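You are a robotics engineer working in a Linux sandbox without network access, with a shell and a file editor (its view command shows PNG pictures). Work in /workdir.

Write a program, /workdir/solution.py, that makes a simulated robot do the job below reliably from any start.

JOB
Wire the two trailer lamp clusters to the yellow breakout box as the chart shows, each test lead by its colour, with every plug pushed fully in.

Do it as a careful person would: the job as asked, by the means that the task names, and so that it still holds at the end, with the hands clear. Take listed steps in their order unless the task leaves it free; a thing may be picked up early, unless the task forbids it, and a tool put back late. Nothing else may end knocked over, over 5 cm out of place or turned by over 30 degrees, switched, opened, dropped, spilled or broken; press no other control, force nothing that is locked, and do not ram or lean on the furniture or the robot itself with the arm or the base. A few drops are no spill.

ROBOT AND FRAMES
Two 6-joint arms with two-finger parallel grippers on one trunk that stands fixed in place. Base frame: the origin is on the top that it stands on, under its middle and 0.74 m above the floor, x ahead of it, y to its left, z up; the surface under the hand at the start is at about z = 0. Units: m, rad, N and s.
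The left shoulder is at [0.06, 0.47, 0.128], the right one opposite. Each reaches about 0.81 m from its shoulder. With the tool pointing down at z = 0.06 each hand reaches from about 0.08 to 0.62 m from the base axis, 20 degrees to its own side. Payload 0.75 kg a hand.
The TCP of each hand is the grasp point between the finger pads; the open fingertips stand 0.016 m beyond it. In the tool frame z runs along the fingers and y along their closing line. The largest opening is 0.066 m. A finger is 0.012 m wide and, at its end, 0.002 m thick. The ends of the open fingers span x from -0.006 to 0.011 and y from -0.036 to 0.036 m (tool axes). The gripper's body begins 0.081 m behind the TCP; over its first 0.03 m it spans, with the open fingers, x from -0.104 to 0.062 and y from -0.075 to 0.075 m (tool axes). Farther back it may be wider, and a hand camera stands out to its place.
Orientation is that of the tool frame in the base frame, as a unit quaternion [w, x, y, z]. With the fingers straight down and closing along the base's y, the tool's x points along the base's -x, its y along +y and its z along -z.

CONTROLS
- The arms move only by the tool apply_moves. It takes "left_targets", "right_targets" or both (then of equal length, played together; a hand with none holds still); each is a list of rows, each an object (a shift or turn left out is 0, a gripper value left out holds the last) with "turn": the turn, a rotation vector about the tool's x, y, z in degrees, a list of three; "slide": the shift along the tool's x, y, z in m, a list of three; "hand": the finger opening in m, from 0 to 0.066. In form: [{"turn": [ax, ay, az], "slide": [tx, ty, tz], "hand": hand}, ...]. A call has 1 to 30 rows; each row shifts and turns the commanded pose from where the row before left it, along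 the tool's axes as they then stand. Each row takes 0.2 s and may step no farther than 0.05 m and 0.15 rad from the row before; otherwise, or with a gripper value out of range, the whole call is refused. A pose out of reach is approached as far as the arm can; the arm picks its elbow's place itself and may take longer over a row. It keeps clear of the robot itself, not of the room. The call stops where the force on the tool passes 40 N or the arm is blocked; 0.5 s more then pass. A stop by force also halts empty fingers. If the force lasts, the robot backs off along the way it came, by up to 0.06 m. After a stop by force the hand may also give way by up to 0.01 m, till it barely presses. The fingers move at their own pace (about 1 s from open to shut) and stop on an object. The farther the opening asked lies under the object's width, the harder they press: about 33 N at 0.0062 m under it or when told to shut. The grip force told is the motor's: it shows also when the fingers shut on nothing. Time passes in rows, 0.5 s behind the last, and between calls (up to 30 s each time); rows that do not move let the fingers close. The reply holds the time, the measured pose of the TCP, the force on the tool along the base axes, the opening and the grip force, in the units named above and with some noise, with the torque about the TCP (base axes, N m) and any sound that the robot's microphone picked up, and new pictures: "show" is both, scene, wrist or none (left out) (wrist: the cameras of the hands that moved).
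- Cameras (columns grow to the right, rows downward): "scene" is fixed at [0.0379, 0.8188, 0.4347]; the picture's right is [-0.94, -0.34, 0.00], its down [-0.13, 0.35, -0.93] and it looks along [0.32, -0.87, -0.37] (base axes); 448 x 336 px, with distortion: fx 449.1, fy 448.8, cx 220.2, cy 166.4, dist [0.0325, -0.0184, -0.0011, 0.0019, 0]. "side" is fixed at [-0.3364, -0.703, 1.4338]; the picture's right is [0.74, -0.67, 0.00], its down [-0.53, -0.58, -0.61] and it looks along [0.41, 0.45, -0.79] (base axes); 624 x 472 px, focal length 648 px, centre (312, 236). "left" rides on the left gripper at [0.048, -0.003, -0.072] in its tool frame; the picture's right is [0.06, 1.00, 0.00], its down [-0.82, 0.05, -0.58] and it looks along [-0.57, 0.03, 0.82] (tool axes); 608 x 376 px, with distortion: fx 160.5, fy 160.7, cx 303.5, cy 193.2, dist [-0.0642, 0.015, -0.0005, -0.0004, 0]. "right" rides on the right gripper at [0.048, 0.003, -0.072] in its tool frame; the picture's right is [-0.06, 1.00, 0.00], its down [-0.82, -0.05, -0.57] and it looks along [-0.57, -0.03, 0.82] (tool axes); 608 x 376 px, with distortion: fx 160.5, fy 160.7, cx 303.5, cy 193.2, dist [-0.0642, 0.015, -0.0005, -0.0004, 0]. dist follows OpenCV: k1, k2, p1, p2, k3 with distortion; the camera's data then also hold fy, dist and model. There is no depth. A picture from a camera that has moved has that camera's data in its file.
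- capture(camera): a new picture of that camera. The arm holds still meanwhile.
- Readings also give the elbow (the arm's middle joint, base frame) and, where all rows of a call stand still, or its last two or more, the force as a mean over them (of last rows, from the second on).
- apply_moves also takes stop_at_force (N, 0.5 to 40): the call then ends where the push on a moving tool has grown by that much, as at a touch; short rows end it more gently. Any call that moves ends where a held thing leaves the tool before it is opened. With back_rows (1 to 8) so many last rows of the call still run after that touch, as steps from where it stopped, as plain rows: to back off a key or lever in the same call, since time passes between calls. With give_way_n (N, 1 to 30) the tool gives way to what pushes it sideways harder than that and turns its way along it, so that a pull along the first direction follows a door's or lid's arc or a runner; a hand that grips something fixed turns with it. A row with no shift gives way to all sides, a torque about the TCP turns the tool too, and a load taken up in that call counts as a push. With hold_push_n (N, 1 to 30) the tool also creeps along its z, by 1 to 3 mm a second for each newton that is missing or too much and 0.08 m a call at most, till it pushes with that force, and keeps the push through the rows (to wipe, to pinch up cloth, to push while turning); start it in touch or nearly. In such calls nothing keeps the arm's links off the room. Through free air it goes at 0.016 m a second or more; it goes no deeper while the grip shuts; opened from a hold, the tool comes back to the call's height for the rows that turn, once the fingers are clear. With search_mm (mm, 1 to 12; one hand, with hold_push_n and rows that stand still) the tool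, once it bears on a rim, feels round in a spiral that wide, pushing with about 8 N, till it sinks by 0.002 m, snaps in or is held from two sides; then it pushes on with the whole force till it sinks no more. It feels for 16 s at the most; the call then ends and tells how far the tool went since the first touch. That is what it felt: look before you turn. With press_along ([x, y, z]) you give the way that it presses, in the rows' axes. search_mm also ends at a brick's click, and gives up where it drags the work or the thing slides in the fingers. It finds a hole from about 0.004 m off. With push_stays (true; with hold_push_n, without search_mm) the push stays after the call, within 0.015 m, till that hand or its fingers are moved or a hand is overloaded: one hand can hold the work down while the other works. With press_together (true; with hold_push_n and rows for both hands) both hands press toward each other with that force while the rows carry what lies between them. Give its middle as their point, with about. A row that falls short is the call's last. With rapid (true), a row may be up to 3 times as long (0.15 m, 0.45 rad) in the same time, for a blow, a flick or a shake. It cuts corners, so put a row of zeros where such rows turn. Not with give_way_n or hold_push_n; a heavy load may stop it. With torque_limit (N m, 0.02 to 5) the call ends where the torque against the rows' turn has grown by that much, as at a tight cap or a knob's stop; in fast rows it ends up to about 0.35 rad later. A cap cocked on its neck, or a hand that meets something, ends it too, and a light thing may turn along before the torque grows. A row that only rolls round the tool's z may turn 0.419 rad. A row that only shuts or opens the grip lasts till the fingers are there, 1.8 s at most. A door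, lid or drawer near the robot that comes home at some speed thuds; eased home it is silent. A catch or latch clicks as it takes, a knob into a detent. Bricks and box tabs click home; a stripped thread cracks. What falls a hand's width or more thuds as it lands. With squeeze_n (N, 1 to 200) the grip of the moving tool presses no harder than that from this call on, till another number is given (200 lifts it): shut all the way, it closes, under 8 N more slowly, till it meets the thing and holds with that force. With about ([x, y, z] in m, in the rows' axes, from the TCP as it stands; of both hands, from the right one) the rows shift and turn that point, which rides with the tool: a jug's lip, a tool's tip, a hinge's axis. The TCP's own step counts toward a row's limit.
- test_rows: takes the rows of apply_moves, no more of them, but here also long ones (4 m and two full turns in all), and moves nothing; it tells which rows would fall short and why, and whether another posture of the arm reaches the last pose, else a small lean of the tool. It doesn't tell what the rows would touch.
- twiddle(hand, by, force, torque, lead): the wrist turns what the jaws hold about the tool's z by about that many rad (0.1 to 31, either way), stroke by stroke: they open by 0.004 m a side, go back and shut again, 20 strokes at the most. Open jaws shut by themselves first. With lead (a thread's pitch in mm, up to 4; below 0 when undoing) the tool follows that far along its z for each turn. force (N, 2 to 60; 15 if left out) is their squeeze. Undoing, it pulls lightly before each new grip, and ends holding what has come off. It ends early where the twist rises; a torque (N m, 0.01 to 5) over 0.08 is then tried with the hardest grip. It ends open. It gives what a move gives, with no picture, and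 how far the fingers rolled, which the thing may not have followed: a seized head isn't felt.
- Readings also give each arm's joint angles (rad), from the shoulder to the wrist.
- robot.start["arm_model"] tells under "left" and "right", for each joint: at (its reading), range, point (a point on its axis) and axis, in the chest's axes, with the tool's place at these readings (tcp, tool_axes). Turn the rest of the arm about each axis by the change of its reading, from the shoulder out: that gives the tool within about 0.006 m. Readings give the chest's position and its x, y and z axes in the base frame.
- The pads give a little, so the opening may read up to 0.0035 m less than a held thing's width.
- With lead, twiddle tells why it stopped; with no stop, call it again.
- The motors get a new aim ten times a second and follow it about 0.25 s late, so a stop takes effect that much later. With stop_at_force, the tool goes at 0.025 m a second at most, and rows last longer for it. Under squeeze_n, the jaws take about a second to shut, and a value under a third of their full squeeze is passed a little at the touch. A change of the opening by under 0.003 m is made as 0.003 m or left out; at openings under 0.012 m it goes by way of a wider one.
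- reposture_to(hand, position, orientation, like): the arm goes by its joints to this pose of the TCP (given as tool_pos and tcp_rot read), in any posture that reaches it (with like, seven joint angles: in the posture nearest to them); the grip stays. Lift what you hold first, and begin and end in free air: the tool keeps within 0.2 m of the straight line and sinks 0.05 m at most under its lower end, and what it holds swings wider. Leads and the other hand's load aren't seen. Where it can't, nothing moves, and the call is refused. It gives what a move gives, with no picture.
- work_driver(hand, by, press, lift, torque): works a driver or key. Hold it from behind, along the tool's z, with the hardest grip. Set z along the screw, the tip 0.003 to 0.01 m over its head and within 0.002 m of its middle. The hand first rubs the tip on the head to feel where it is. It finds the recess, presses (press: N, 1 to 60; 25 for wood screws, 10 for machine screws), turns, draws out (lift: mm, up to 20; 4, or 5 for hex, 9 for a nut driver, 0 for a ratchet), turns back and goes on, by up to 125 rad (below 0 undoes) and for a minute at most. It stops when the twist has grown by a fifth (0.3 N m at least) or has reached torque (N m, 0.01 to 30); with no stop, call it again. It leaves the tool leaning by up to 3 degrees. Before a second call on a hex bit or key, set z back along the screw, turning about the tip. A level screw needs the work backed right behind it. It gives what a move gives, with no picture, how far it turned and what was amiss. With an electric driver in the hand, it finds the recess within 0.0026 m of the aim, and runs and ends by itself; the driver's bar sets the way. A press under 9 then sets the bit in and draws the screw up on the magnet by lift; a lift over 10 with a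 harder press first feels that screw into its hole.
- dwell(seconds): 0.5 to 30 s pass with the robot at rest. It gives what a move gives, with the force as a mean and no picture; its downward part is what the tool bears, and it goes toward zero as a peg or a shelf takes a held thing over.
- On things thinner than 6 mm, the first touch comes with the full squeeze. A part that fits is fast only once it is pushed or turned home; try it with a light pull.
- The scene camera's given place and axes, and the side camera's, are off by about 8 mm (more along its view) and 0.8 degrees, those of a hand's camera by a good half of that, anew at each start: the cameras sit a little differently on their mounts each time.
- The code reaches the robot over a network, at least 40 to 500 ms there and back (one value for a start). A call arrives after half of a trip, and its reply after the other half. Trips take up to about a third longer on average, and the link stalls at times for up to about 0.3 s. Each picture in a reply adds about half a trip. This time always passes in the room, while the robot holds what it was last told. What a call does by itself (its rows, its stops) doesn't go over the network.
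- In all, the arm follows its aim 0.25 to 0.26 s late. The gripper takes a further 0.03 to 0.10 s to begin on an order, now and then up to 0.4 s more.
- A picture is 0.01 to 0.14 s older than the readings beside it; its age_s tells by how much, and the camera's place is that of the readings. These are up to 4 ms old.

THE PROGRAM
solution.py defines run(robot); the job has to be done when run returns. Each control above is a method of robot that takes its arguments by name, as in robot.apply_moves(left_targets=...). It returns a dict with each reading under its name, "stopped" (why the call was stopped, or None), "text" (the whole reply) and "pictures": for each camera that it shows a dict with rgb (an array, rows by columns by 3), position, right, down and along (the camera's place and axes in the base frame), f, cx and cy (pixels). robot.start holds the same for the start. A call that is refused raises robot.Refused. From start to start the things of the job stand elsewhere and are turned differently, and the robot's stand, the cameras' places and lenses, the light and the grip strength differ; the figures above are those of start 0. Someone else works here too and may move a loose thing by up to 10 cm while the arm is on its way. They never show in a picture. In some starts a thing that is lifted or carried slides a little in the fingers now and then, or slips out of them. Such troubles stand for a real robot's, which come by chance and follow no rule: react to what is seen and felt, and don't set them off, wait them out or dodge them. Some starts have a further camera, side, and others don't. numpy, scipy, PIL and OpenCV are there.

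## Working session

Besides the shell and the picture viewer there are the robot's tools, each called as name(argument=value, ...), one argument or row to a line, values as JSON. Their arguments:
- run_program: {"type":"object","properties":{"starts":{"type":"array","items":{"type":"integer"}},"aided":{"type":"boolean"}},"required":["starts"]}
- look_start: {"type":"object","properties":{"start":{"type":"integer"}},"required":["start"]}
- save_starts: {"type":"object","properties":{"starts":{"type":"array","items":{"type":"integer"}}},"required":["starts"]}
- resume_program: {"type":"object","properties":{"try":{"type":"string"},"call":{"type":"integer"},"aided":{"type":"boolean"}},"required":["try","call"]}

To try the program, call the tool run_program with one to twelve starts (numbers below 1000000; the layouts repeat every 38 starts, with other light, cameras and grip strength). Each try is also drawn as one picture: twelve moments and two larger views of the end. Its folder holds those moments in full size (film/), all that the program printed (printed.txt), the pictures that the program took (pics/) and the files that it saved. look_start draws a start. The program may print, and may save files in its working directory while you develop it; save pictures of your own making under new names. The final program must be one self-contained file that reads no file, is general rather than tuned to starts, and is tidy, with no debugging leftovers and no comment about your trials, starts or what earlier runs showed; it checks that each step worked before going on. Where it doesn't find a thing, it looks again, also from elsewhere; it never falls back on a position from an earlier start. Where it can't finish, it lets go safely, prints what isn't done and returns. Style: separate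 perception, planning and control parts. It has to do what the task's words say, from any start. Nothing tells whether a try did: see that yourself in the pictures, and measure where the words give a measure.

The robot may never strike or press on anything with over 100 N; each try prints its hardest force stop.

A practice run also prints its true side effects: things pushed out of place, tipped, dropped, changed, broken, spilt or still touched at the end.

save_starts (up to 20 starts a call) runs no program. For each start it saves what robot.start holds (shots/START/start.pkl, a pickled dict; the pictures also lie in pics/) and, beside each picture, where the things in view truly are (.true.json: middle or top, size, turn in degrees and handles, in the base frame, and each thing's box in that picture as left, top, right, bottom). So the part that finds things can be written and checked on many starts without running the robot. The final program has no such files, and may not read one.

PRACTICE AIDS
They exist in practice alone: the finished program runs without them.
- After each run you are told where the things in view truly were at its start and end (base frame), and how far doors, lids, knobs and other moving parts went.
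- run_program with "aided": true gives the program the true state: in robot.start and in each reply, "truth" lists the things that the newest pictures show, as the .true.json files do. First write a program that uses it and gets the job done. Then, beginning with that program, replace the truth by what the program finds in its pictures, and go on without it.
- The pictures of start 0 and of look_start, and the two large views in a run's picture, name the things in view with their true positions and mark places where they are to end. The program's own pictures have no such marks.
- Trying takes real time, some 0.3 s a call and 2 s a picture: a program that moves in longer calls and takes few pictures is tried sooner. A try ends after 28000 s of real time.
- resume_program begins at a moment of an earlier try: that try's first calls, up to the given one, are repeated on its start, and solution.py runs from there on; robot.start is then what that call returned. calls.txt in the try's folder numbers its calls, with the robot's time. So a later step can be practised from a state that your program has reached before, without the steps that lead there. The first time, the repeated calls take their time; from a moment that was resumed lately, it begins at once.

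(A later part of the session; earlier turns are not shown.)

```bash
cd /workdir/runs; grep -v ' plugs ' 029_start20/notes.txt | cut -c1-230 | sed -n 8,135p
```

```text
11 t40 STEP green right (right,TURN) (0.352,-0.021) 8 (30,0,0) (-0,24) 1.67 0
12 t46 hover (0.923,(-0.5,1),-1)
19 t54 down (1.61,2.27,2.27)
21 t55 grip 11.8
29 t61 hold 11.8 (-3.16,-4.15)
31 t64 locate 6 (1.76,-0.114,-0.055) -0.0201
33 t66 near 2 (0.45,-1.18,-1.95)
38 t70 aim 3.5 (0.00924,0.0938,-0.187) (0.152,0.321,0.0906)
43 t75 push -2.9 3:-2.8 6:-2.4 6:3.9 6:10.4 SNAP
50 t97 STEP green right (box,R) (0.345,0.022) 46 (30,0,0) (-0,-24) -4 0
51 t105 hover (0.913,(0.5,5),2)
58 t113 down (-0.826,0.501,-0.0681)
60 t114 grip 11.8
63 t118 hold 11.8 (-2.48,-2.34)
65 t121 locate 10 (0.564,-0.39,0.0303) 0.157
67 t123 near 1 (-0.0739,-0.00789,-1.3)
71 t126 aim 4 (0.00383,-0.403,0.278) (-0.0141,0.283,0.292)
76 t131 push -3.1 3:-3.1 6:-3.0 6:-3.1 6:-3.1 MISS
82 t136 hold 11.8 (-2.62,-2.37)
84 t139 locate 10 (-0.0632,-0.208,0.0505) 0.034
86 t141 near 2 (-0.029,0.158,-1.28)
93 t147 aim 2.5 (-0.000631,0.0624,-1.03) (0.158,0.174,0.0673)
98 t152 push -3.2 3:-3.2 6:-3.2 6:-3.3 6:-3.2 MISS
104 t157 hold 11.8 (-2.57,-2.4)
106 t160 locate 8 (-0.598,0.179,0.372) -0.169
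108 t162 near 2 (-0.0242,0.117,-1.51)
112 t165 aim 4 (0.00386,-0.54,0.231) (-0.118,0.0307,0.398)
123 t178 push -1.5 3:-1.5 6:1.0 6:5.6 6:6.2 8:7.1 8:7.4 9:8.3 10:9.0 10:9.7 10:10.6 SNAP
128 t189 STEP brown left (box,58R) (0.392,0.241) -5 (38,0,0) (0,24) 1.6 0
129 t196 hover (0.884,(4.5,1.5),0)
136 t203 down (0.141,0.224,0.453)
138 t205 grip 11.8
149 t214 hold 11.8 (-3,-0.206)
151 t216 locate 7 (0.225,0.997,-0.318) -0.0958
154 t219 near 1 (0.045,2.12,1.12)
161 t224 aim 2.5 (-0.0029,0.529,-3.43) (-0.133,0.273,-0.557)
176 t244 push -2.7 3:-2.2 6:-0.3 6:3.4 6:3.7 8:7.1 8:5.8 9:8.0 10:7.0 10:8.6 10:7.4 11:9.6 12:8.5 12:11.0 12:9.9 SNAP
181 t254 STEP brown right (right,TAIL) (0.391,0.16) 25 (38,20,0) (-0,-24) -3.42 0.0115
182 t260 hover (0.667,(2,4.5),-2)
183 t261 MISHAP the brown plug was not where it could be gripped
185 t268 STEP brown right (right,TAIL) (0.392,0.16) 24 (38,40,0) (-0,-24) -1.22 0.00418
186 t274 hover (0.619,(-0.5,4),-1)
193 t281 down (0.243,0.292,-0.636)
195 t283 grip 11.8
204 t292 hold 11.8 (3.73,-1.89)
206 t294 locate 7 (-0.917,-0.185,-0.0103) 0.0781
209 t297 near 0 (0,0,0)
214 t301 aim 3.5 (0.0232,0.239,-0.103) (-0.0222,0.533,0.152)
231 t322 push -1.0 3:0.9 6:3.5 6:4.2 6:4.6 8:4.8 8:5.4 9:5.5 10:6.2 10:6.5 10:7.2 11:7.5 12:8.4 12:9.0 12:9.7 13:10.4 14:11.5 SNAP
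237 t333 STEP black left (box,58L) (0.301,0.247) 1 (30,0,0) (0,-24) 0.539 0
238 t338 hover (0.887,(3.5,1.5),-1)
245 t345 down (-0.777,0.403,-0.0185)
247 t347 grip 11.8
253 t352 hold 11.8 (10.7,-5.89)
254 t353 hold 11.8 (11.3,-6.16)
261 t361 MISHAP the black plug is not held well
263 t368 STEP black left (box,58L) (0.273,0.246) 0 (30,0,0) (0,-24) -4 0
264 t373 hover (0.876,(3.5,1.5),-1)
271 t380 down (0.148,-0.184,-0.481)
273 t382 grip 11.8
280 t387 hold 11.8 (9.25,-4.43)
281 t389 hold 11.8 (-1.09,0.754)
283 t392 locate 8 (0.114,-0.223,0.296) 0.0243
285 t394 near 2 (0.113,-0.24,0.153)
290 t398 aim 3.5 (0.00318,-0.538,-0.113) (-0.441,-0.0771,-0.278)
303 t414 push 0.5 3:1.0 6:1.8 6:3.9 6:6.8 8:6.0 8:7.9 9:7.3 10:8.5 10:8.5 10:9.7 11:9.4 12:11.0 SNAP
308 t425 STEP black left (left,TAIL) (0.293,0.291) 62 (30,0,0) (0,-24) -4 0
309 t430 hover (0.884,(1.5,-3.5),1)
316 t437 down (0.498,-0.809,-0.0821)
318 t439 grip 11.8
323 t445 hold 11.8 (1.09,-1.2)
325 t448 locate 6 (0.196,-0.105,-0.168) 0.0448
327 t450 near 2 (0.115,-0.418,0.793)
332 t454 aim 3.5 (-0.0389,0.266,-0.00425) (-0.351,0.307,0.221)
340 t463 push 0.6 3:1.5 6:2.0 6:4.9 6:9.2 8:8.8 8:12.8 9:13.0 SNAP
346 t474 STEP yellow left (left,TURN) (0.387,0.11) 3 (30,0,0) (0,-24) 0.0627 0.00313
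347 t479 hover (0.825,(3.5,0.5),1)
354 t487 down (-0.709,-6.2,10.6)
356 t488 grip 11.7
364 t494 hold 11.7 None
365 t496 hold 11.7 None
372 t504 MISHAP the yellow plug is not held well
374 t511 STEP yellow left (box,L) (0.357,0.089) 4 (30,0,0) (0,24) -4 0
375 t517 hover (0.72,(2.5,1),0)
382 t524 down (4.79,0.331,-1.01)
384 t526 grip 11.8
388 t530 hold 11.8 (-6.21,0.974)
390 t532 locate 5 (0.0833,-0.123,-0.344) -0.0272
392 t535 near 1 (0.0586,-0.43,1.14)
396 t538 aim 4 (0.00322,-0.593,0.0509) (-0.222,0.000679,-0.283)
404 t548 push -0.4 3:1.9 6:3.0 6:8.2 6:7.6 8:10.6 8:10.1 9:13.5 SNAP
410 t558 STEP yellow left (left,TURN) (0.374,0.137) -14 (30,0,0) (0,-24) -3.85 0.00731
411 t563 hover (0.813,(1.5,-0.5),0)
418 t570 down (-1.44,0.707,0.367)
420 t572 grip 11.8
428 t578 hold 11.8 (-2.94,0.243)
430 t581 locate 4 (1.9,-0.636,-1.05) 0.567
432 t583 near 1 (0.076,0.519,0.972)
439 t588 aim 2.5 (0.267,-1.7,-1.24) (-0.196,0.775,-0.242)
444 t594 push -4.8 3:-4.8 6:-4.9 6:-5.6 6:-4.7 MISS
450 t599 hold 11.8 (-2.13,-1.23)
452 t602 locate 5 (-0.475,-0.222,-1.01) 0.0865
454 t604 near 2 (0.00549,1.05,1.19)
459 t608 aim 3.5 (-0.0268,0.17,0.458) (-0.123,0.288,0.0361)
464 t613 push -3.2 3:-3.2 6:-3.3 6:-3.9 6:-3.0 MISS
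468 t616 hold 11.8 (-4.71,1.1)
470 t619 locate 5 (0.415,-0.162,-1.16) 0.113
472 t622 near 2 (0.0684,0.869,1.69)
479 t627 aim 2.5 (0.0312,-0.195,-1.83) (0.101,1.02,-0.361)
486 t635 push -1.2 3:0.2 6:1.1 6:1.6 6:4.1 8:4.6 8:7.7 SNAP
491 t644 STEP blue right (box,54G) (0.379,-0.129) 27 (30,0,0) (-10,-32) 1.74 0.0784
492 t648 hover (0.892,(2,5),-2)
499 t656 down (0.618,-0.217,-0.194)
501 t658 grip 12
509 t666 MISHAP a cord is caught
513 t672 refind right (0,0) (-15.2,-12.6)
515 t679 STEP blue right (box,54G) (0.357,-0.143) 19 (30,0,0) (-10,-32) -2.2 0.0815
516 t682 hover (0.832,(1.5,2),2)
523 t690 down (1.19,1,1.34)
525 t692 grip 11.8
537 t703 MISHAP a cord is caught
539 t708 STEP blue right (box,54G) (0.351,-0.087) 16 (30,0,0) (-10,-32) -0.11 0.111
540 t711 hover (0.583,(-2.5,1.5),3)
547 t722 down (-1.25,-0.326,1.02)
549 t724 grip 11.8
562 t737 MISHAP a cord is caught
567 t750 STEP blue right (box,54G) (0.325,-0.144) 4 (30,0,0) (-10,-32) -0.0637 0.188
568 t754 hover (0.887,(3.5,1.5),-1)
```

```bash
cd /workdir/dev; ls; wc -l src/*.py; cat src/1_base.py src/2_camera.py
```

```text
D.pkl
D3.pkl
S.pkl
a1.py
a2.py
a3.py
a4.py
a5.py
an.py
base.py
build.sh
c1.py
c2.py
c3.py
c4.py
c5.py
cam.py
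common.py
ctl.py
e1.py
e10.py
e11.py
e2.py
e2h.py
e3.py
e4.py
e5.py
e6.py
e7.py
e8.py
e9.py
faces.py
fing.pkl
fing0.py
fing1.pkl
fing1.py
fing2.py
fit0.pkl
fit0.py
fit1.py
fit2.py
hooks.py
k.py
kin.py
lag.py
lagrows.pkl
lib.py
mk.py
old015
p0.py
p1.py
s1.py
s2.py
s3.py
s4.py
s5.py
s6.py
s7.py
s8.py
s9.py
src
stiff.py
strip.py
t1.py
t2.py
t3.py
v1.py
v2.py
v3.py
x1.py
x2.py
x3.py
xh.py
  101 src/1_base.py
  135 src/2_camera.py
  239 src/3_units.py
  221 src/4_plugs.py
  104 src/5_arm.py
  269 src/6_plan.py
  167 src/7_control.py
  395 src/8_job.py
 1631 total
"""Wire two trailer lamp clusters to the yellow breakout box with six coloured test leads.

Parts: the job and its things, perception, planning, control, and the work itself.
Lengths are in metres unless multiplied by MM; poses are 4 x 4 matrices.
"""
from dataclasses import dataclass, replace
from itertools import product

import cv2
import numpy as np
from scipy.optimize import least_squares
from scipy.spatial.transform import Rotation

MM = 1e-3
DEG = np.pi / 180

# ======================================================================================
# The job and its things
# ======================================================================================

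# The wiring chart: each lead joins a socket of the box to a socket of a lamp cluster.
CHART = {
    "yellow": (("box", "L"), ("left", "TURN")),
    "blue": (("box", "54G"), ("left", "FOG")),
    "black": (("box", "58L"), ("left", "TAIL")),
    "brown": (("box", "58R"), ("right", "TAIL")),
    "red": (("box", "54"), ("right", "STOP")),
    "green": (("box", "R"), ("right", "TURN")),
}
COLOUR_OF = {socket: colour for colour, sockets in CHART.items() for socket in sockets}

# A plug's frame lies in the middle of its body, with x toward the pin and z up.
HALF_BODY = 13 * MM
HALF_WIDTH = 6.5 * MM
PIN = 14 * MM
PIN_TIP = np.array([HALF_BODY + PIN, 0, 0])

# A unit's frame lies on the bench under the middle of its face, with x into the face and z up.
SOCKET_HEIGHT = 36 * MM

# Outline of one finger as the hand's camera sees it (tool frame, y from the pad outward).
FINGER = np.array([[-27.6, 7.7, -60], [0.2, 0, 16], [9.9, 0, 16], [9.9, 2.1, 16], [21.1, 26.2, -40]]) * MM
FINGER_HEEL = FINGER[2]
WIDE_OPEN = 66 * MM


def turn(vector):
    return cv2.Rodrigues(np.asarray(vector, float))[0]


def pose(rotation=np.eye(3), place=(0, 0, 0)):
    result = np.eye(4)
    result[:3, :3], result[:3, 3] = rotation, place
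    return result


def flat(x, y, yaw=0.0, z=0.0):
    """The pose of a level thing."""
    return pose(turn([0, 0, yaw]), [x, y, z])


def inverse(frame):
    return pose(frame[:3, :3].T, -frame[:3, :3].T @ frame[:3, 3])


def apply(frame, points):
    return np.asarray(points) @ frame[:3, :3].T + frame[:3, 3]


def moved(frame, shift, spin=(0, 0, 0)):
    """A pose shifted along the base axes and turned about its own origin."""
    return pose(turn(spin) @ frame[:3, :3], frame[:3, 3] + shift)


def difference(frame, other):
    """The shift and the turn, along the base axes, that take the other pose to this one."""
    return np.r_[frame[:3, 3] - other[:3, 3], Rotation.from_matrix(frame[:3, :3] @ other[:3, :3].T).as_rotvec()]


def heading(frame):
    return np.arctan2(frame[1, 0], frame[0, 0])


def wrap(angle):
    return (angle + np.pi) % (2 * np.pi) - np.pi


def tilted(tilt, yaw=0.0):
    """The tool's orientation with the fingers leaning forward from straight down."""
    return turn([0, 0, yaw]) @ turn([0, -tilt, 0]) @ np.diag([-1.0, 1.0, -1.0])


def corners(low, high):
    return np.stack(np.meshgrid(*zip(low, high)), -1).reshape(-1, 3)


def patch(xs, ys, z):
    """A level grid of points, given in mm; rows run along y and columns along x."""
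    return np.stack(np.meshgrid(xs, ys, [z]), -1)[:, :, 0] * MM


# ======================================================================================
# Perception: cameras
# ======================================================================================


def sample(image, pixels, mode=cv2.INTER_LINEAR):
    pixels = np.asarray(pixels, np.float32)
    return cv2.remap(image, pixels[..., 0], pixels[..., 1], mode)


def fill_hull(image, pixels, value):
    hull = cv2.convexHull(np.clip(pixels, -5000, 5000).astype(np.float32))
    cv2.fillConvexPoly(image, np.round(hull * 16).astype(np.int32), value, shift=4)


class Lens:
    def __init__(self, picture):
        self.focal = np.array([picture["f"], picture.get("fy", picture["f"])])
        self.centre = np.array([picture["cx"], picture["cy"]])
        self.distortion = np.array(picture.get("dist", np.zeros(5)), float)
        self.shape = picture["rgb"].shape[:2]

    def project(self, points):
        """Pixels of points given in the camera's frame."""
        depth = np.maximum(points[..., 2], MM)
        x, y = points[..., 0] / depth, points[..., 1] / depth
        k1, k2, p1, p2, k3 = self.distortion
        r2 = np.minimum(x * x + y * y, 9)
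        gain = 1 + r2 * (k1 + r2 * (k2 + r2 * k3))
        bent = [x * gain + 2 * p1 * x * y + p2 * (r2 + 2 * x * x), y * gain + p1 * (r2 + 2 * y * y) + 2 * p2 * x * y]
        return np.stack(bent, -1) * self.focal + self.centre


def finger_points(mount, side, opening):
    """One finger's outline in the camera's frame."""
    return apply(inverse(mount), (FINGER + [0, opening / 2, 0]) * [1, side, 1])


def finger_edges(lens, mount, opening):
    """Pixels along the edges of both fingers, with the outward normal at each."""
    pixels, normals = [], []
    for side in (1, -1):
        outline = finger_points(mount, side, opening)
        for a, b, span in ((0, 1, (0.05, 0.93, 16)), (1, 2, (0.3, 0.7, 4)), (3, 4, (0.08, 0.75, 14))):
            edge = outline[b] - outline[a]
            points = outline[a] + np.linspace(*span)[:, None] * edge
            along = lens.project(points + 0.01 * edge) - lens.project(points)
            pixels.append(lens.project(points))
            normals.append(side * along[:, ::-1] * [1, -1] / np.linalg.norm(along, axis=1)[:, None])
    return np.vstack(pixels), np.vstack(normals)


def fit_mount(lens, nominal, shots):
    """The camera's true pose on the hand, from pictures (opening, rgb) of the fingers over the bare bench.

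    Also returns the share of the fingers' outline that agrees with it."""
    shots = [(opening, rgb.max(2).astype(np.float32)) for opening, rgb in shots]

    def mount(x):
        return nominal @ pose(turn(x[3:]), x[:3])

    def contrast(x):
        pixels, normals = finger_edges(lens, mount(x), shots[0][0])
        outside, inside = sample(shots[0][1], np.stack([pixels + 3 * normals, pixels - 3 * normals]))
        return np.mean(outside - inside)

    def seen_edges(opening, grey, x, reach):
        pixels, normals = finger_edges(lens, mount(x), opening)
        steps = np.arange(-reach, reach + 0.01, 0.25)
        profile = sample(grey, pixels[:, None] + normals[:, None] * steps[:, None])
        dark, light = np.median(profile[:, :4], 1)[:, None], np.median(profile[:, -4:], 1)[:, None]
        lit = np.clip((profile - dark) / (light - dark + 1e-3), 0, 1).sum(1) * 0.25
        return opening, pixels + normals * (reach + 0.125 - lit)[:, None], (light - dark)[:, 0] > 60

    def misfit(x, edges):
        parts = [x / 0.01]
        for opening, seen, clear in edges:
            pixels, normals = finger_edges(lens, mount(x), opening)
            parts.append(((seen - pixels) * normals).sum(1)[clear] / 0.3)
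        return np.concatenate(parts)

    grid = np.mgrid[-12:13:2, -12:13:2, -25:26:5].reshape(3, -1).T * MM
    x = max(np.c_[grid, 0 * grid], key=contrast)
    for reach in (7, 5, 3.5):
        edges = [seen_edges(opening, grey, x, reach) for opening, grey in shots]
        fit = least_squares(misfit, x, x_scale=0.01, loss="cauchy", args=(edges,))
        x = fit.x
    return mount(x), np.sum(abs(fit.fun[6:]) < 2) / sum(len(seen) for _, seen, _ in edges)


def clear_of_fingers(lens, mount, opening):
    """A mask of the pixels that the gripper does not hide."""
    mask = np.ones(lens.shape, np.uint8)
    for side in (1, -1):
        root, toe, heel, rim, back = finger_points(mount, side, opening)
        inner = lens.project(np.vstack([np.linspace(root, toe, 8), heel]))
        outer = lens.project(np.linspace(rim, rim + 0.85 * (back - rim), 8))
        knee = outer[-1]
        out, up = np.sign(knee[0] - inner[-1, 0]), np.sign(inner[0, 1] - inner[-1, 1])
        far_side, far_top = lens.centre + [400 * out, 300 * up]
        beyond = [knee + [30 * out, -8 * up], [far_side, knee[1] - 20 * up], [far_side, far_top], [inner[0, 0], far_top]]
        cv2.fillPoly(mask, [np.round(np.vstack([inner, outer, beyond]) * 16).astype(np.int32)], 0, shift=4)
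    return cv2.erode(mask, np.ones((3, 3)))


class View:
    """A picture of a hand's camera, with the state of the arm that took it."""

    def __init__(self, arm, rgb):
        self.arm, self.lens, self.rgb = arm, arm.lens, rgb
        self.image = rgb.astype(np.float32)
        self.reading, self.opening = arm.reading, arm.opening
        self.sensitivity = arm.model.sensitivity(arm.joints, arm.reading)
        self.clear = clear_of_fingers(arm.lens, arm.mount, arm.opening)

    @property
    def tool(self):
        return self.arm.model.corrected(self.reading, self.sensitivity)

    @property
    def camera(self):
        return self.tool @ self.arm.mount

    def project(self, points):
        return self.lens.project(apply(inverse(self.camera), points))

    def hide(self, mask, frame, low, high):
        """Clears the part of a mask that a box, given in its own frame, covers."""
        points = np.stack(np.meshgrid(*np.linspace(low, high, 5).T), -1).reshape(-1, 3)
        points = apply(inverse(self.camera) @ frame, points)
        points = points[points[:, 2] > 0.3 * np.linalg.norm(points, axis=1)]
        if len(points) > 2:
            fill_hull(mask, self.lens.project(points), 0)
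```

```bash
cd /workdir/dev; cat src/3_units.py
```

```text
# ======================================================================================
# Perception: the box and the lamp clusters
# ======================================================================================

# Width and height of the print on the labels, in mm.
PRINT_SIZE = {"TURN": (27, 7.3), "STOP": (27, 7.5), "TAIL": (26, 9), "FOG": (26, 9), "58L": (22, 9), "L": (6.5, 9),
              "54G": (24, 9), "54": (15, 9), "R": (7.5, 9), "58R": (24, 9), "LEFT LAMPS": (82, 10), "RIGHT LAMPS": (90, 10)}


def on_face(u, z):
    """The point of a unit's frame that lies u mm right of the face's middle and z mm over the bench."""
    u, z = np.broadcast_arrays(u, z)
    return np.stack([0 * u, -u, z], -1) * MM


class Drawing:
    """A picture of a unit's face, drawn in mm."""

    SCALE = 4

    def __init__(self):
        self.image = np.full((150 * self.SCALE, 250 * self.SCALE, 3), (150, 120, 85), np.float32)

    def pixel(self, u, z):
        return np.stack([np.asarray(u) + 125, 140 - np.asarray(z)], -1) * self.SCALE - 0.5

    def area(self, u, z, width, height):
        left, top = np.round(self.pixel(u - width / 2, z + height / 2) + 0.5).astype(int)
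        return self.image[top:top + round(height * self.SCALE), left:left + round(width * self.SCALE)]

    def disc(self, u, z, diameter, colour):
        centre = tuple(np.round(self.pixel(u, z) * 16).astype(int))
        cv2.circle(self.image, centre, int(diameter * self.SCALE * 8), colour, -1, shift=4)

    def text(self, words, u, z, colour):
        ink = np.zeros((120, 70 * len(words)), np.uint8)
        cv2.putText(ink, words, (10, 90), cv2.FONT_HERSHEY_SIMPLEX, 3, 255, 13)
        x, y, width, height = cv2.boundingRect(ink)
        area = self.area(u, z, *PRINT_SIZE[words])
        ink = cv2.resize(ink[y:y + height, x:x + width], area.shape[1::-1], interpolation=cv2.INTER_AREA)
        area += (np.array(colour) - area) * ink[..., None] / 255

    def template(self, us, zs, blur):
        """The drawing at these columns and rows, blurred by so many mm across and up."""
        pixels = self.pixel(*np.meshgrid(us, zs))
        low = np.maximum(pixels.min((0, 1)).astype(int) - 30, 0)
        high = pixels.max((0, 1)).astype(int) + 30
        part = self.image[low[1]:high[1], low[0]:high[0]]
        return sample(cv2.GaussianBlur(part, (0, 0), blur[0] * self.SCALE, sigmaY=blur[1] * self.SCALE), pixels - low)


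class Unit:
    """The breakout box or a lamp cluster: how its face looks, and where it was last seen."""

    def __init__(self, name, labels, caption=None):
        self.name, self.frame = name, None
        self.width, height, pitch, label_width = (145, 126, 46, 32) if caption else (212, 72, 34, 30)
        self.low = np.array([-8 if caption else 0, -self.width / 2, 0]) * MM
        self.high = np.array([100, self.width / 2, height]) * MM
        self.drawing = Drawing()
        self.drawing.area(0, height / 2 + 3, self.width, height - 6)[:] = (25, 22, 20) if caption else (190, 145, 20)
        self.sockets, self.marks = {}, {}
        for index, label in enumerate(labels):
            u = (index - (len(labels) - 1) / 2) * pitch
            self.sockets[label] = on_face(u, SOCKET_HEIGHT / MM)
            self.drawing.area(u, 54, label_width, 13 if caption else 12.5)[:] = (215, 200, 185)
            self.drawing.text(label, u, 54, (25, 22, 20))
            for diameter, colour in ((15, (165, 130, 90)), (9, (45, 38, 30)), (4.4, (10, 10, 10))):
                self.drawing.disc(u, SOCKET_HEIGHT / MM, diameter, colour)
            self.marks["label", label] = (u, 54, 38 if caption else 33, 18)
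            self.marks["ring", label] = (u, SOCKET_HEIGHT / MM, 20, 19)
        if caption:
            self.drawing.text(caption, 0, 14, (190, 180, 170))
            self.marks["caption", "start"], self.marks["caption", "end"] = (-24, 14, 44, 14), (24, 14, 44, 14)

    def seat(self, label):
        """The pose of a plug that is fully home in a socket."""
        return self.frame @ pose(place=self.sockets[label] - [HALF_BODY, 0, 0])


def make_units():
    units = (Unit("left", ("TURN", "TAIL", "FOG"), "LEFT LAMPS"), Unit("box", ("58L", "L", "54G", "54", "R", "58R")),
             Unit("right", ("STOP", "TAIL", "TURN"), "RIGHT LAMPS"))
    return {unit.name: unit for unit in units}


def correlate(image, valid, template, least_share):
    """Normalised correlation over the valid pixels only, and the valid share, at each offset."""

    def slide(a, b):
        return cv2.matchTemplate(np.ascontiguousarray(a), np.ascontiguousarray(b), cv2.TM_CCORR)

    valid, ones = valid.astype(np.float32), np.ones(template.shape[:2], np.float32)
    count = np.maximum(slide(valid, ones), 1)
    cross = image_spread = template_spread = 0
    for channel in range(3):
        a = (image[..., channel] - image[..., channel].mean()) * valid
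        b = template[..., channel] - template[..., channel].mean()
        sum_a, sum_b = slide(a, ones), slide(valid, b)
        cross = cross + slide(a, b) - sum_a * sum_b / count
        image_spread = image_spread + slide(a * a, ones) - sum_a * sum_a / count
        template_spread = template_spread + slide(valid, b * b) - sum_b * sum_b / count
    score = cross / np.sqrt(np.maximum(image_spread, count) * np.maximum(template_spread, count))
    share = count / ones.size
    return np.where(share >= least_share, score, -1), share


def summit(score):
    """Column, row and height of a score map's highest point, or None if that lies on its border."""
    row, column = np.unravel_index(score.argmax(), score.shape)
    around = score[max(row - 1, 0):row + 2, max(column - 1, 0):column + 2]
    if around.shape != (3, 3) or around.min() <= -1:
        return None
    across, down = (0.5 * (a - c) / min(a - 2 * b + c, -1e-9) for a, b, c in (around[1], around[:, 1]))
    return column + across, row + down, around[1, 1]


def search_face(view, unit, rolls=(0,), yaws=(-12, 0, 12), rise=10):
    """Looks for a unit's face anywhere ahead. Returns the match's score and the unit's pose in the camera's frame.

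    Rolls (degrees) and rise (mm) allow for a camera whose own pose is not well known."""
    step, camera = 2.0, view.camera
    us, zs = np.arange(-unit.width / 2 - 4, unit.width / 2 + 4.1, step), np.arange(68, 4, -step)
    template = unit.drawing.template(us, zs, (1.5, 1.5))
    wall = on_face(*np.meshgrid(np.arange(-330, 330, step), np.arange(68 + rise, 4 - rise, -step)))
    best = (-1, None)
    for roll in rolls:
        from_base = inverse(moved(camera, np.zeros(3), [roll * DEG, 0, 0]))
        for yaw in yaws:
            for distance in np.arange(0.08, 0.42, 0.0125):
                plane = from_base @ flat(camera[0, 3] + distance, camera[1, 3], yaw * DEG)
                pixels = view.lens.project(apply(plane, wall))
                score, share = correlate(sample(view.image, pixels), sample(view.clear, pixels) > 0, template, 0.6)
                score = score * share ** 0.3
                spot = np.unravel_index(score.argmax(), score.shape)
                if score[spot] > best[0]:
                    best = (score[spot], plane @ pose(place=wall[spot] - on_face(us[0], zs[0])))
    return best


@dataclass
class Sighting:
    """A label, ring or caption of a unit, found in a view."""

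    view: View
    unit: Unit
    mark: tuple
    point: np.ndarray
    pixel: np.ndarray


def sight_marks(view, unit, in_camera, reach, covered=(), least=0.72):
    """Finds a unit's marks within reach (mm) of where its pose in the camera's frame puts them."""
    found = []
    for mark, (u, z, width, height) in unit.marks.items():
        points = apply(in_camera, on_face(np.array([u, u + 1, u]), np.array([z, z, z + 1])))
        pixels = view.lens.project(points)
        inside = np.all((pixels[0] > 5) & (pixels[0] < np.array(view.lens.shape[::-1]) - 5))
        if points[0, 2] < 0.04 or not inside or (mark[0] == "ring" and (unit.name, mark[1]) in covered):
            continue
        pixel_size = np.linalg.norm(np.linalg.pinv((pixels[1:] - pixels[0]).T), axis=1)
        if pixel_size.max() > (2.2 if mark[0] == "ring" else 3.2):
            continue
        step = max(0.4, 0.5 * pixel_size.min())
        margin = int(reach / step) + 1

        def grid(extra):
            across, up = int(width / 2 / step) + extra, int(height / 2 / step) + extra
            return u + step * np.arange(-across, across + 1), z - step * np.arange(-up, up + 1)

        window = view.lens.project(apply(in_camera, on_face(*np.meshgrid(*grid(margin)))))
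        template = unit.drawing.template(*grid(0), 0.9 * pixel_size)
        peak = summit(correlate(sample(view.image, window), sample(view.clear, window) > 0, template, 0.7)[0])
        if peak and peak[2] > least:
            seen = on_face(u + (peak[0] - margin) * step, z - (peak[1] - margin) * step)
            found.append(Sighting(view, unit, mark, on_face(u, z), view.lens.project(apply(in_camera, seen))))
    return found


def calibrate(sightings):
    """Fits the errors of the arms' readings and the places of the units to all sightings together."""
    views = list({id(s.view): s.view for s in sightings}.values())
    models = list({id(v.arm): v.arm.model for v in views}.values())
    units = list({s.unit.name: s.unit for s in sightings}.values())
    groups = [(view, unit, [s for s in sightings if s.view is view and s.unit is unit]) for view in views for unit in units]
    groups = [(view, unit, np.array([s.point for s in seen]), np.array([s.pixel for s in seen]))
              for view, unit, seen in groups if seen]
    count = len(models) * len(ERROR_SPREAD)
    places = np.ravel([(*unit.frame[:2, 3], heading(unit.frame)) for unit in units])

    def misfit(x):
        for model, errors in zip(models, x[:count].reshape(len(models), -1)):
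            model.errors = errors * ERROR_SPREAD
        for unit, place in zip(units, x[count:].reshape(-1, 3)):
            unit.frame = flat(*place)
        parts = [(view.project(apply(unit.frame, points)) - pixels).ravel() / 0.4 for view, unit, points, pixels in groups]
        return np.concatenate(parts + [x[:count], (x[count:] - places) / 0.3])

    start = np.concatenate([model.errors / ERROR_SPREAD for model in models] + [places])
    misfit(least_squares(misfit, start, loss="soft_l1", x_scale="jac", max_nfev=30).x)


def fit_unit(sightings, frame, spread):
    """A unit's pose as one camera sees it: the given one, shifted and turned within spread (x, y, z, yaw).

    Also returns the sightings that agree with it."""
    view = sightings[0].view
    points, pixels = np.array([s.point for s in sightings]), np.array([s.pixel for s in sightings])

    def placed(x):
        x = x * spread
        return moved(frame, x[:3], [0, 0, x[3]])

    def misfit(x):
        return np.r_[(view.project(apply(placed(x), points)) - pixels).ravel() / 0.4, x]

    fit = least_squares(misfit, least_squares(misfit, np.zeros(4), loss="soft_l1").x, loss="cauchy", f_scale=2)
    errors = np.linalg.norm(fit.fun[:-4].reshape(-1, 2), axis=1)
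    return placed(fit.x), [s for s, error in zip(sightings, errors) if error < 4]


def track_unit(view, unit, frame, reach, spread, covered, in_camera=None):
    """A unit's pose near the given one, and the number of its marks that bear it out."""
    in_camera = inverse(view.camera) @ frame if in_camera is None else in_camera
    sightings = sight_marks(view, unit, in_camera, reach, covered, least=0.66)
    if not sightings:
        return frame, 0
    found, agreed = fit_unit(sightings, frame, spread)
    return found, len(agreed)


def find_moved_unit(view, unit, covered):
    """The pose of a unit that is no longer where it was, or None."""
    _, in_camera = search_face(view, unit, yaws=range(-36, 37, 12))
    frame = view.camera @ in_camera
    frame, agreed = track_unit(view, unit, flat(*frame[:2, 3], heading(frame)), 10, [0.02, 0.02, 0.002, 0.2], covered, in_camera)
    return frame if agreed >= 3 and np.linalg.norm((frame - unit.frame)[:2, 3]) < 0.15 else None
```

```bash
cd /workdir/dev; cat src/4_plugs.py src/5_arm.py
```

```text
# ======================================================================================
# Perception: the leads
# ======================================================================================

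# Each colour from brightly lit to shaded, as log(R/G), log(B/G) and log(G) relative to the bench's own colour.
PALETTE = {
    "bench": [(-0.13, 0.1, 0.25), (0, 0, 0), (0.06, -0.07, -0.45), (0.12, -0.05, -1.2)],
    "black": [(-0.12, 0.2, -0.55), (-0.13, 0.25, -1.4), (0.1, 0.15, -1.9), (0.15, 0.1, -2.8)],
    "blue": [(-0.32, 0.45, -0.6), (-0.5, 0.55, -0.05), (-0.75, 0.85, -0.3), (-0.72, 1.05, -1.3), (-0.5, 0.95, -1.9), (-0.3, 0.7, -2.3)],
    "green": [(-0.45, -0.25, -0.25), (-0.7, -0.15, 0.2), (-1.2, -0.5, -0.1), (-1.15, -0.8, -0.8), (-0.6, -0.5, -1.9)],
    "yellow": [(-0.15, -0.4, 0.35), (-0.1, -0.9, 0.25), (0.1, -1.5, -0.05), (0.22, -1.65, -0.7), (0.25, -1.2, -1.4)],
    "brown": [(0.2, -0.07, -0.3), (0.42, -0.33, -0.65), (0.6, -0.62, -1.2), (0.72, -0.65, -1.9), (0.7, -0.3, -2.3)],
    "red": [(0.55, 0.18, -0.4), (1.0, 0.15, -0.95), (1.5, -0.2, -1.7), (1.8, 0, -2.4)],
}
CODE = {name: index + 1 for index, name in enumerate(PALETTE)}
UNSEEN, BENCH = 0, CODE["bench"]

# The part of the bench on which leads are looked for.
WORK_LOW, WORK_HIGH = np.array([0.06, -0.46]), np.array([0.56, 0.58])


def nearest_colours(relative):
    """The code of the palette's nearest colour for each pixel of a picture divided by the bench's colour."""
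    weights = np.float32([10, 10, 3.3])
    shades = [(CODE[name], shade) for name, line in PALETTE.items()
              for a, b in zip(line, line[1:]) for shade in np.linspace(a, b, 5)]
    codes, shades = np.uint8([code for code, _ in shades]), np.float32([shade for _, shade in shades]) * weights
    red, green, blue = np.moveaxis(np.log(relative), -1, 0)
    features = np.stack([red - green, blue - green, green], -1) * weights
    offsets = (shades * shades).sum(1) / 2
    return np.array([codes[np.argmax(row @ shades.T - offsets, 1)] for row in features])


def colour_codes(image, visible, bench_colour):
    """Colour codes of a picture, judged against the bench next to each pixel so that sheen and shadows cancel."""
    image, bench_colour = cv2.GaussianBlur(image, (0, 0), 0.5) + 8, np.float32(bench_colour) + 8
    bare = (nearest_colours(image / bench_colour) == BENCH) * visible
    bare = cv2.erode(bare, np.ones((3, 3))).astype(np.float32)
    weight = cv2.GaussianBlur(bare, (0, 0), 9)[..., None] + 0.02
    relative = image * weight / (cv2.GaussianBlur(image * bare[..., None], (0, 0), 9) + 0.02 * bench_colour)
    codes = nearest_colours(relative)
    codes[(codes == BENCH) & (relative[..., 1] < 0.5)] = CODE["black"]
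    # Rims of coloured things blur into hues of their own, and the shade beside them is dark.
    for rim, causes in (("black", ("blue", "green", "yellow", "red", "brown")), ("yellow", ("green",)), ("brown", ("yellow", "red"))):
        cause = cv2.dilate(np.isin(codes, [CODE[name] for name in causes]).astype(np.uint8), np.ones((3, 3)))
        codes[(codes == CODE[rim]) & (cause > 0)] = BENCH
    return codes


@dataclass
class Plug:
    colour: str
    frame: np.ndarray
    score: float

    @property
    def place(self):
        return self.frame[:2, 3]


def plug_parts():
    """Points whose convex hulls are a plug's body, its strain relief and the first bit of its cord."""
    angles = np.arange(8) * np.pi / 4

    def ring(x, radius):
        return np.c_[np.full(8, x), radius * np.cos(angles), radius * np.sin(angles)]

    half = np.array([HALF_BODY, HALF_WIDTH, HALF_WIDTH])
    body = np.vstack([corners(-size, size) for size in half - (1 - np.eye(3)) * MM])
    return body, np.vstack([ring(-13, 3.3), ring(-25, 2.3)]) * MM, np.vstack([ring(-25, 1.6), ring(-34, 1.6)]) * MM


PLUG_PARTS = plug_parts()


class BenchView:
    """What a view shows of the bench and the leads on it, as colour codes."""

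    def __init__(self, view, obstacles):
        self.view, self.eye = view, view.camera[:3, 3]
        visible = view.clear.copy()
        for box in obstacles:
            view.hide(visible, *box)
        points = self.grid(WORK_LOW, WORK_HIGH, MM)
        self.pixels = view.project(points)
        self.sharp = np.linalg.norm(points - self.eye, axis=-1) < min(0.4, 3.2 * self.eye[2])
        self.sharp &= sample(visible, self.pixels, cv2.INTER_NEAREST) > 0
        bare = sample(view.image, self.pixels[::4, ::4])[self.sharp[::4, ::4]]
        self.bench_colour = np.median(bare if len(bare) else view.image.reshape(-1, 3), 0)
        self.all_codes = colour_codes(view.image, visible, self.bench_colour)
        self.codes = self.all_codes * visible
        self.plan = sample(self.codes, self.pixels, cv2.INTER_NEAREST) * self.sharp

    @staticmethod
    def grid(low, high, step):
        """Points at the height of a lying plug's axis; rows run along y and columns along x."""
        x, y = np.meshgrid(*(a + step * np.arange(round((b - a) / step) + 1) for a, b in zip(low, high)))
        return np.stack([x, y, np.full_like(x, HALF_WIDTH)], -1)

    def codes_at(self, points):
        pixels = self.view.project(points)
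        return sample(self.codes, pixels.reshape(-1, pixels.shape[-2], 2), cv2.INTER_NEAREST).reshape(pixels.shape[:-1])

    def outline_template(self, frame, step, radius):
        """+1 where the camera sees a plug that lies so, -1 in a band round it; drawn in the plan's plane."""
        size = 2 * round(radius / step) + 1
        shape = np.zeros((size, size), np.uint8)
        for part in PLUG_PARTS:
            rays = apply(frame, part) - self.eye
            spots = self.eye[:2] + rays[:, :2] * (HALF_WIDTH - self.eye[2]) / rays[:, 2:]
            fill_hull(shape, (spots - frame[:2, 3]) / step + size // 2, 1)
        band = cv2.dilate(shape, cv2.getStructuringElement(cv2.MORPH_ELLIPSE, (2 * round(3 * MM / step) + 1,) * 2))
        template = 2 * shape.astype(np.float32) - band
        return template / np.abs(template).sum()

    def match(self, colour, place, headings, step, reach):
        """The plug that best explains the picture within reach of a place, at one of these headings."""
        radius, reach = 44 * MM, round(reach / step) * step
        codes = self.codes_at(self.grid(place - radius - reach, place + radius + reach, step))
        evidence = np.select([codes == CODE[colour], codes == BENCH, codes == UNSEEN], [1, -1, 0], -0.6).astype(np.float32)
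        best = None
        for angle in headings:
            template = self.outline_template(flat(*place, angle, HALF_WIDTH), step, radius)
            _, score, _, spot = cv2.minMaxLoc(cv2.matchTemplate(evidence, template, cv2.TM_CCORR))
            if best is None or score > best.score:
                best = Plug(colour, flat(*(place - reach + step * np.array(spot)), wrap(angle), HALF_WIDTH), score)
        return best

    def refine(self, plug):
        for spread, step, reach in ((12 * DEG, MM, 5 * MM), (3 * DEG, 0.5 * MM, 2 * MM)):
            plug = self.match(plug.colour, plug.place, heading(plug.frame) + np.linspace(-spread, spread, 7), step, reach)
        return plug

    def settle(self, plug):
        """The better fit of a plug and of the one that lies the other way round."""
        reversed_plug = replace(plug, frame=plug.frame @ flat(-3 * MM, 0, np.pi))
        return max(self.refine(plug), self.refine(reversed_plug), key=lambda p: p.score)

    def plugs(self, colour, near=None, least=0.5):
        """The plugs of a colour that lie on the bench (within 0.06 m of near, if given), best match first."""
        solid = cv2.GaussianBlur((self.plan == CODE[colour]).astype(np.float32), (0, 0), 5)
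        found = []
        for _ in range(12):
            _, density, _, spot = cv2.minMaxLoc(solid)
            if density < 0.5:
                break
            cv2.circle(solid, spot, 16, 0, -1)
            place = WORK_LOW + np.array(spot) * MM
            if near is not None and np.linalg.norm(place - near) > 0.06:
                continue
            plug = self.match(colour, place, np.arange(0, 360, 15) * DEG, MM, 12 * MM)
            if plug.score > least - 0.15:
                found.append(self.settle(plug))
        return distinct([plug for plug in found if plug.score > least])

    def find_again(self, plug):
        """A plug that was seen before, as it lies now, or None."""
        unmoved = self.refine(self.match(plug.colour, plug.place, [heading(plug.frame)], MM, 6 * MM))
        found = self.plugs(plug.colour, plug.place)
        if unmoved.score > 0.45:
            found = distinct(found + [replace(unmoved, score=unmoved.score + 0.06)])
        return min(found, key=lambda p: np.linalg.norm(p.place - plug.place), default=None)


def distinct(plugs):
    """The best of each group of plugs that stand for the same one, best first."""
    kept = []
    for plug in sorted(plugs, key=lambda p: -p.score):
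        gaps = [abs(apply(inverse(other.frame), plug.frame[:3, 3])[:2]) for other in kept if other.colour == plug.colour]
        if not any(np.all(gap < [28 * MM, 11 * MM]) for gap in gaps):
            kept.append(plug)
    return kept


def edge_shift(view, codes, colour, held, corner, strips):
    """How far outward of where its assumed pose in the tool puts it an edge of a held plug is seen.

    Returns the outward direction in the tool's frame and the distance, or None."""
    edge = apply(held, corner)
    ray = (edge - view.arm.mount[:3, 3]) * [1, 0, 1]
    outward = np.sign(corner[2]) * np.cross(ray, held[:3, 1]) / np.linalg.norm(ray)
    steps = np.arange(-10, 10.01, 0.1) * MM
    points = edge + steps[:, None] * outward + np.array(strips)[:, None, None] * MM * held[:3, 1]
    pixels = view.lens.project(apply(inverse(view.arm.mount), points))
    own = (sample(codes, pixels, cv2.INTER_NEAREST) == CODE[colour]).mean(0)
    share = np.convolve(own, np.ones(25) / 25)
    drop = share[:len(own)] - share[24:]
    index = 25 + np.argmax(drop[25:-25])
    if drop[index] < 0.5:
        return None
    profile = sample(view.image, pixels).mean(0)
    for _ in range(2):
        window = profile[max(index - 18, 0):index + 19]
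        inside, outside = window[:6].mean(0), window[-6:].mean(0)
        share = np.clip((window - outside) @ (inside - outside) / (np.sum((inside - outside) ** 2) + 1), 0, 1)
        index = min(max(index - 18, 0) + round(share.sum() - 0.5), len(steps) - 1)
    return outward, steps[index]


def measure_hold(view, colour, held):
    """How far a held plug sits ahead of and above its assumed pose in the tool, or None if it isn't seen.

    This follows from its front top edge and its rear bottom edge, seen against the bench."""
    codes = BenchView(view, []).all_codes
    corner = np.array([HALF_BODY - 0.5 * MM, 0, HALF_WIDTH - 0.5 * MM])
    axes, shift = held[:3, [0, 2]], np.zeros(2)
    for _ in range(2):
        guess = moved(held, axes @ shift)
        front = edge_shift(view, codes, colour, guess, corner, (-2.5, -1.2, 0, 1.2, 2.5))
        rear = edge_shift(view, codes, colour, guess, -corner, (-5.2, -4.6, 4.6, 5.2))
        if front is None:
            return None
        rows, values = [np.array([1 / 6, 0]), np.array([0, 1 / 2])], [0.0, 0.0]
        for seen, spread in ((front, 0.15), (rear, 0.4)):
            if seen:
                rows.append(seen[0] @ axes / spread)
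                values.append(seen[1] / spread + rows[-1] @ shift)
        shift = np.linalg.lstsq(np.array(rows), np.array(values), rcond=None)[0]
    return shift


# ======================================================================================
# Planning: the arms' geometry
# ======================================================================================

# How far the readings may be off: six joint offsets, the tool's place and turn, height, and two joints' sag.
ERROR_SPREAD = np.r_[[0.03] * 6, [0.004] * 3, [0.015] * 3, 0.003, 0.01, 0.01]
MOVING_JOINTS = [0, 1, 3, 4, 5, 6]
WRIST_BEND = 4
JOINT_STIFFNESS = np.array([75, 250, 300, 75, 150, 50.0])
LEAST_SLACK = 15 * MM


class ArmModel:
    """An arm's kinematics, and the errors by which its readings differ from the truth."""

    def __init__(self, start, name):
        model, chest = start["arm_model"][name], np.array(start["chest position"])
        self.rest, self.ranges = np.array(model["at"])[MOVING_JOINTS], np.array(model["range"])[MOVING_JOINTS]
        self.points, self.axes = np.array(model["point"])[MOVING_JOINTS] + chest, np.array(model["axis"])[MOVING_JOINTS]
        self.axes = self.axes / np.linalg.norm(self.axes, axis=1)[:, None]
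        self.tool = pose(Rotation.from_matrix(np.transpose(model["tool_axes"])).as_matrix(), model["tcp"] + chest)
        self.shoulder, elbow, wrist = self.points[[1, 2, 4]]
        self.wrist = apply(inverse(self.tool), wrist)
        self.span = np.linalg.norm(elbow - self.shoulder) + np.linalg.norm(wrist - elbow)
        self.errors = np.zeros(len(ERROR_SPREAD))

    def forward(self, joints):
        """The tool's pose and the Jacobian at these joint angles."""
        chain, axes, points = np.eye(4), [], []
        for axis, point, angle in zip(self.axes, self.points, joints - self.rest):
            axes.append(chain[:3, :3] @ axis)
            points.append(apply(chain, point))
            rotation = turn(axis * angle)
            chain = chain @ pose(rotation, point - rotation @ point)
        tool = chain @ self.tool
        return tool, np.vstack([np.cross(axes, tool[:3, 3] - points).T, np.transpose(axes)])

    def solve(self, goal, joints=None):
        """Joint angles that put the tool at a pose, or None."""
        joints = self.rest if joints is None else joints
        for _ in range(40):
            tool, jacobian = self.forward(joints)
            gap = difference(goal, tool)
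            if abs(gap).max() < 1e-4:
                return joints
            step = np.linalg.lstsq(jacobian, gap, rcond=None)[0]
            joints = joints + step * min(1, 0.3 / abs(step).max())
        return None

    def slack(self, reading):
        """By how much the arm could reach farther than this reading; negative if it cannot get there."""
        slack = self.span - np.linalg.norm(apply(reading, self.wrist) - self.shoulder)
        if slack < 0:
            return slack
        joints = self.solve(reading)
        if joints is None or np.any(joints < self.ranges[:, 0] + 0.1) or np.any(joints > self.ranges[:, 1] - 0.1):
            return -0.1
        return slack

    def reaches(self, goal, slack=LEAST_SLACK):
        """Whether the tool can truly take this pose with so much slack, and with the wrist bent enough to steer it."""
        if self.slack(goal) < 0 or abs(self.solve(goal)[WRIST_BEND]) < 0.25:
            return False
        return self.slack(self.reading_for(goal, self.rest)) > slack

    def within_reach(self, reading):
        """The reading, drawn toward the shoulder if it is too far out."""
        inward = (self.shoulder - reading[:3, 3]) * [1, 1, 0]
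        for distance in np.arange(0, 0.15, 0.005):
            drawn = moved(reading, inward * distance / np.linalg.norm(inward))
            if self.slack(drawn) > 0.8 * LEAST_SLACK:
                return drawn
        return reading

    def sensitivity(self, joints, reading):
        """How each of the errors shifts and turns the tool."""
        jacobian = self.forward(joints)[1]
        result = np.zeros((6, len(ERROR_SPREAD)))
        result[:, :6], result[:3, 6:9], result[3:, 9:12], result[2, 12] = jacobian, reading[:3, :3], reading[:3, :3], 1
        for column, joint in ((13, 1), (14, 2)):
            lever = (jacobian[:3, joint] + np.cross(jacobian[3:, joint], -0.12 * reading[:3, 2]))[2]
            result[:, column] = jacobian[:, joint] * lever / 0.4
        return result

    def corrected(self, reading, sensitivity):
        """The tool's true pose at a reading."""
        error = sensitivity @ self.errors
        return moved(reading, error[:3], error[3:])

    def reading_for(self, goal, joints):
        """The reading at which the tool truly has this pose."""
        reading = goal
        for _ in range(2):
            solved = self.solve(reading, joints)
            joints = joints if solved is None else solved
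            error = self.sensitivity(joints, reading) @ self.errors
            reading = moved(goal, -error[:3], -error[3:])
        return reading

    def give(self, joints, force, lever):
        """The angles by which the joints' aims must lead them so that the tool exerts a force at a lever."""
        return self.forward(joints)[1].T @ np.r_[force, np.cross(lever, force)] / JOINT_STIFFNESS
```

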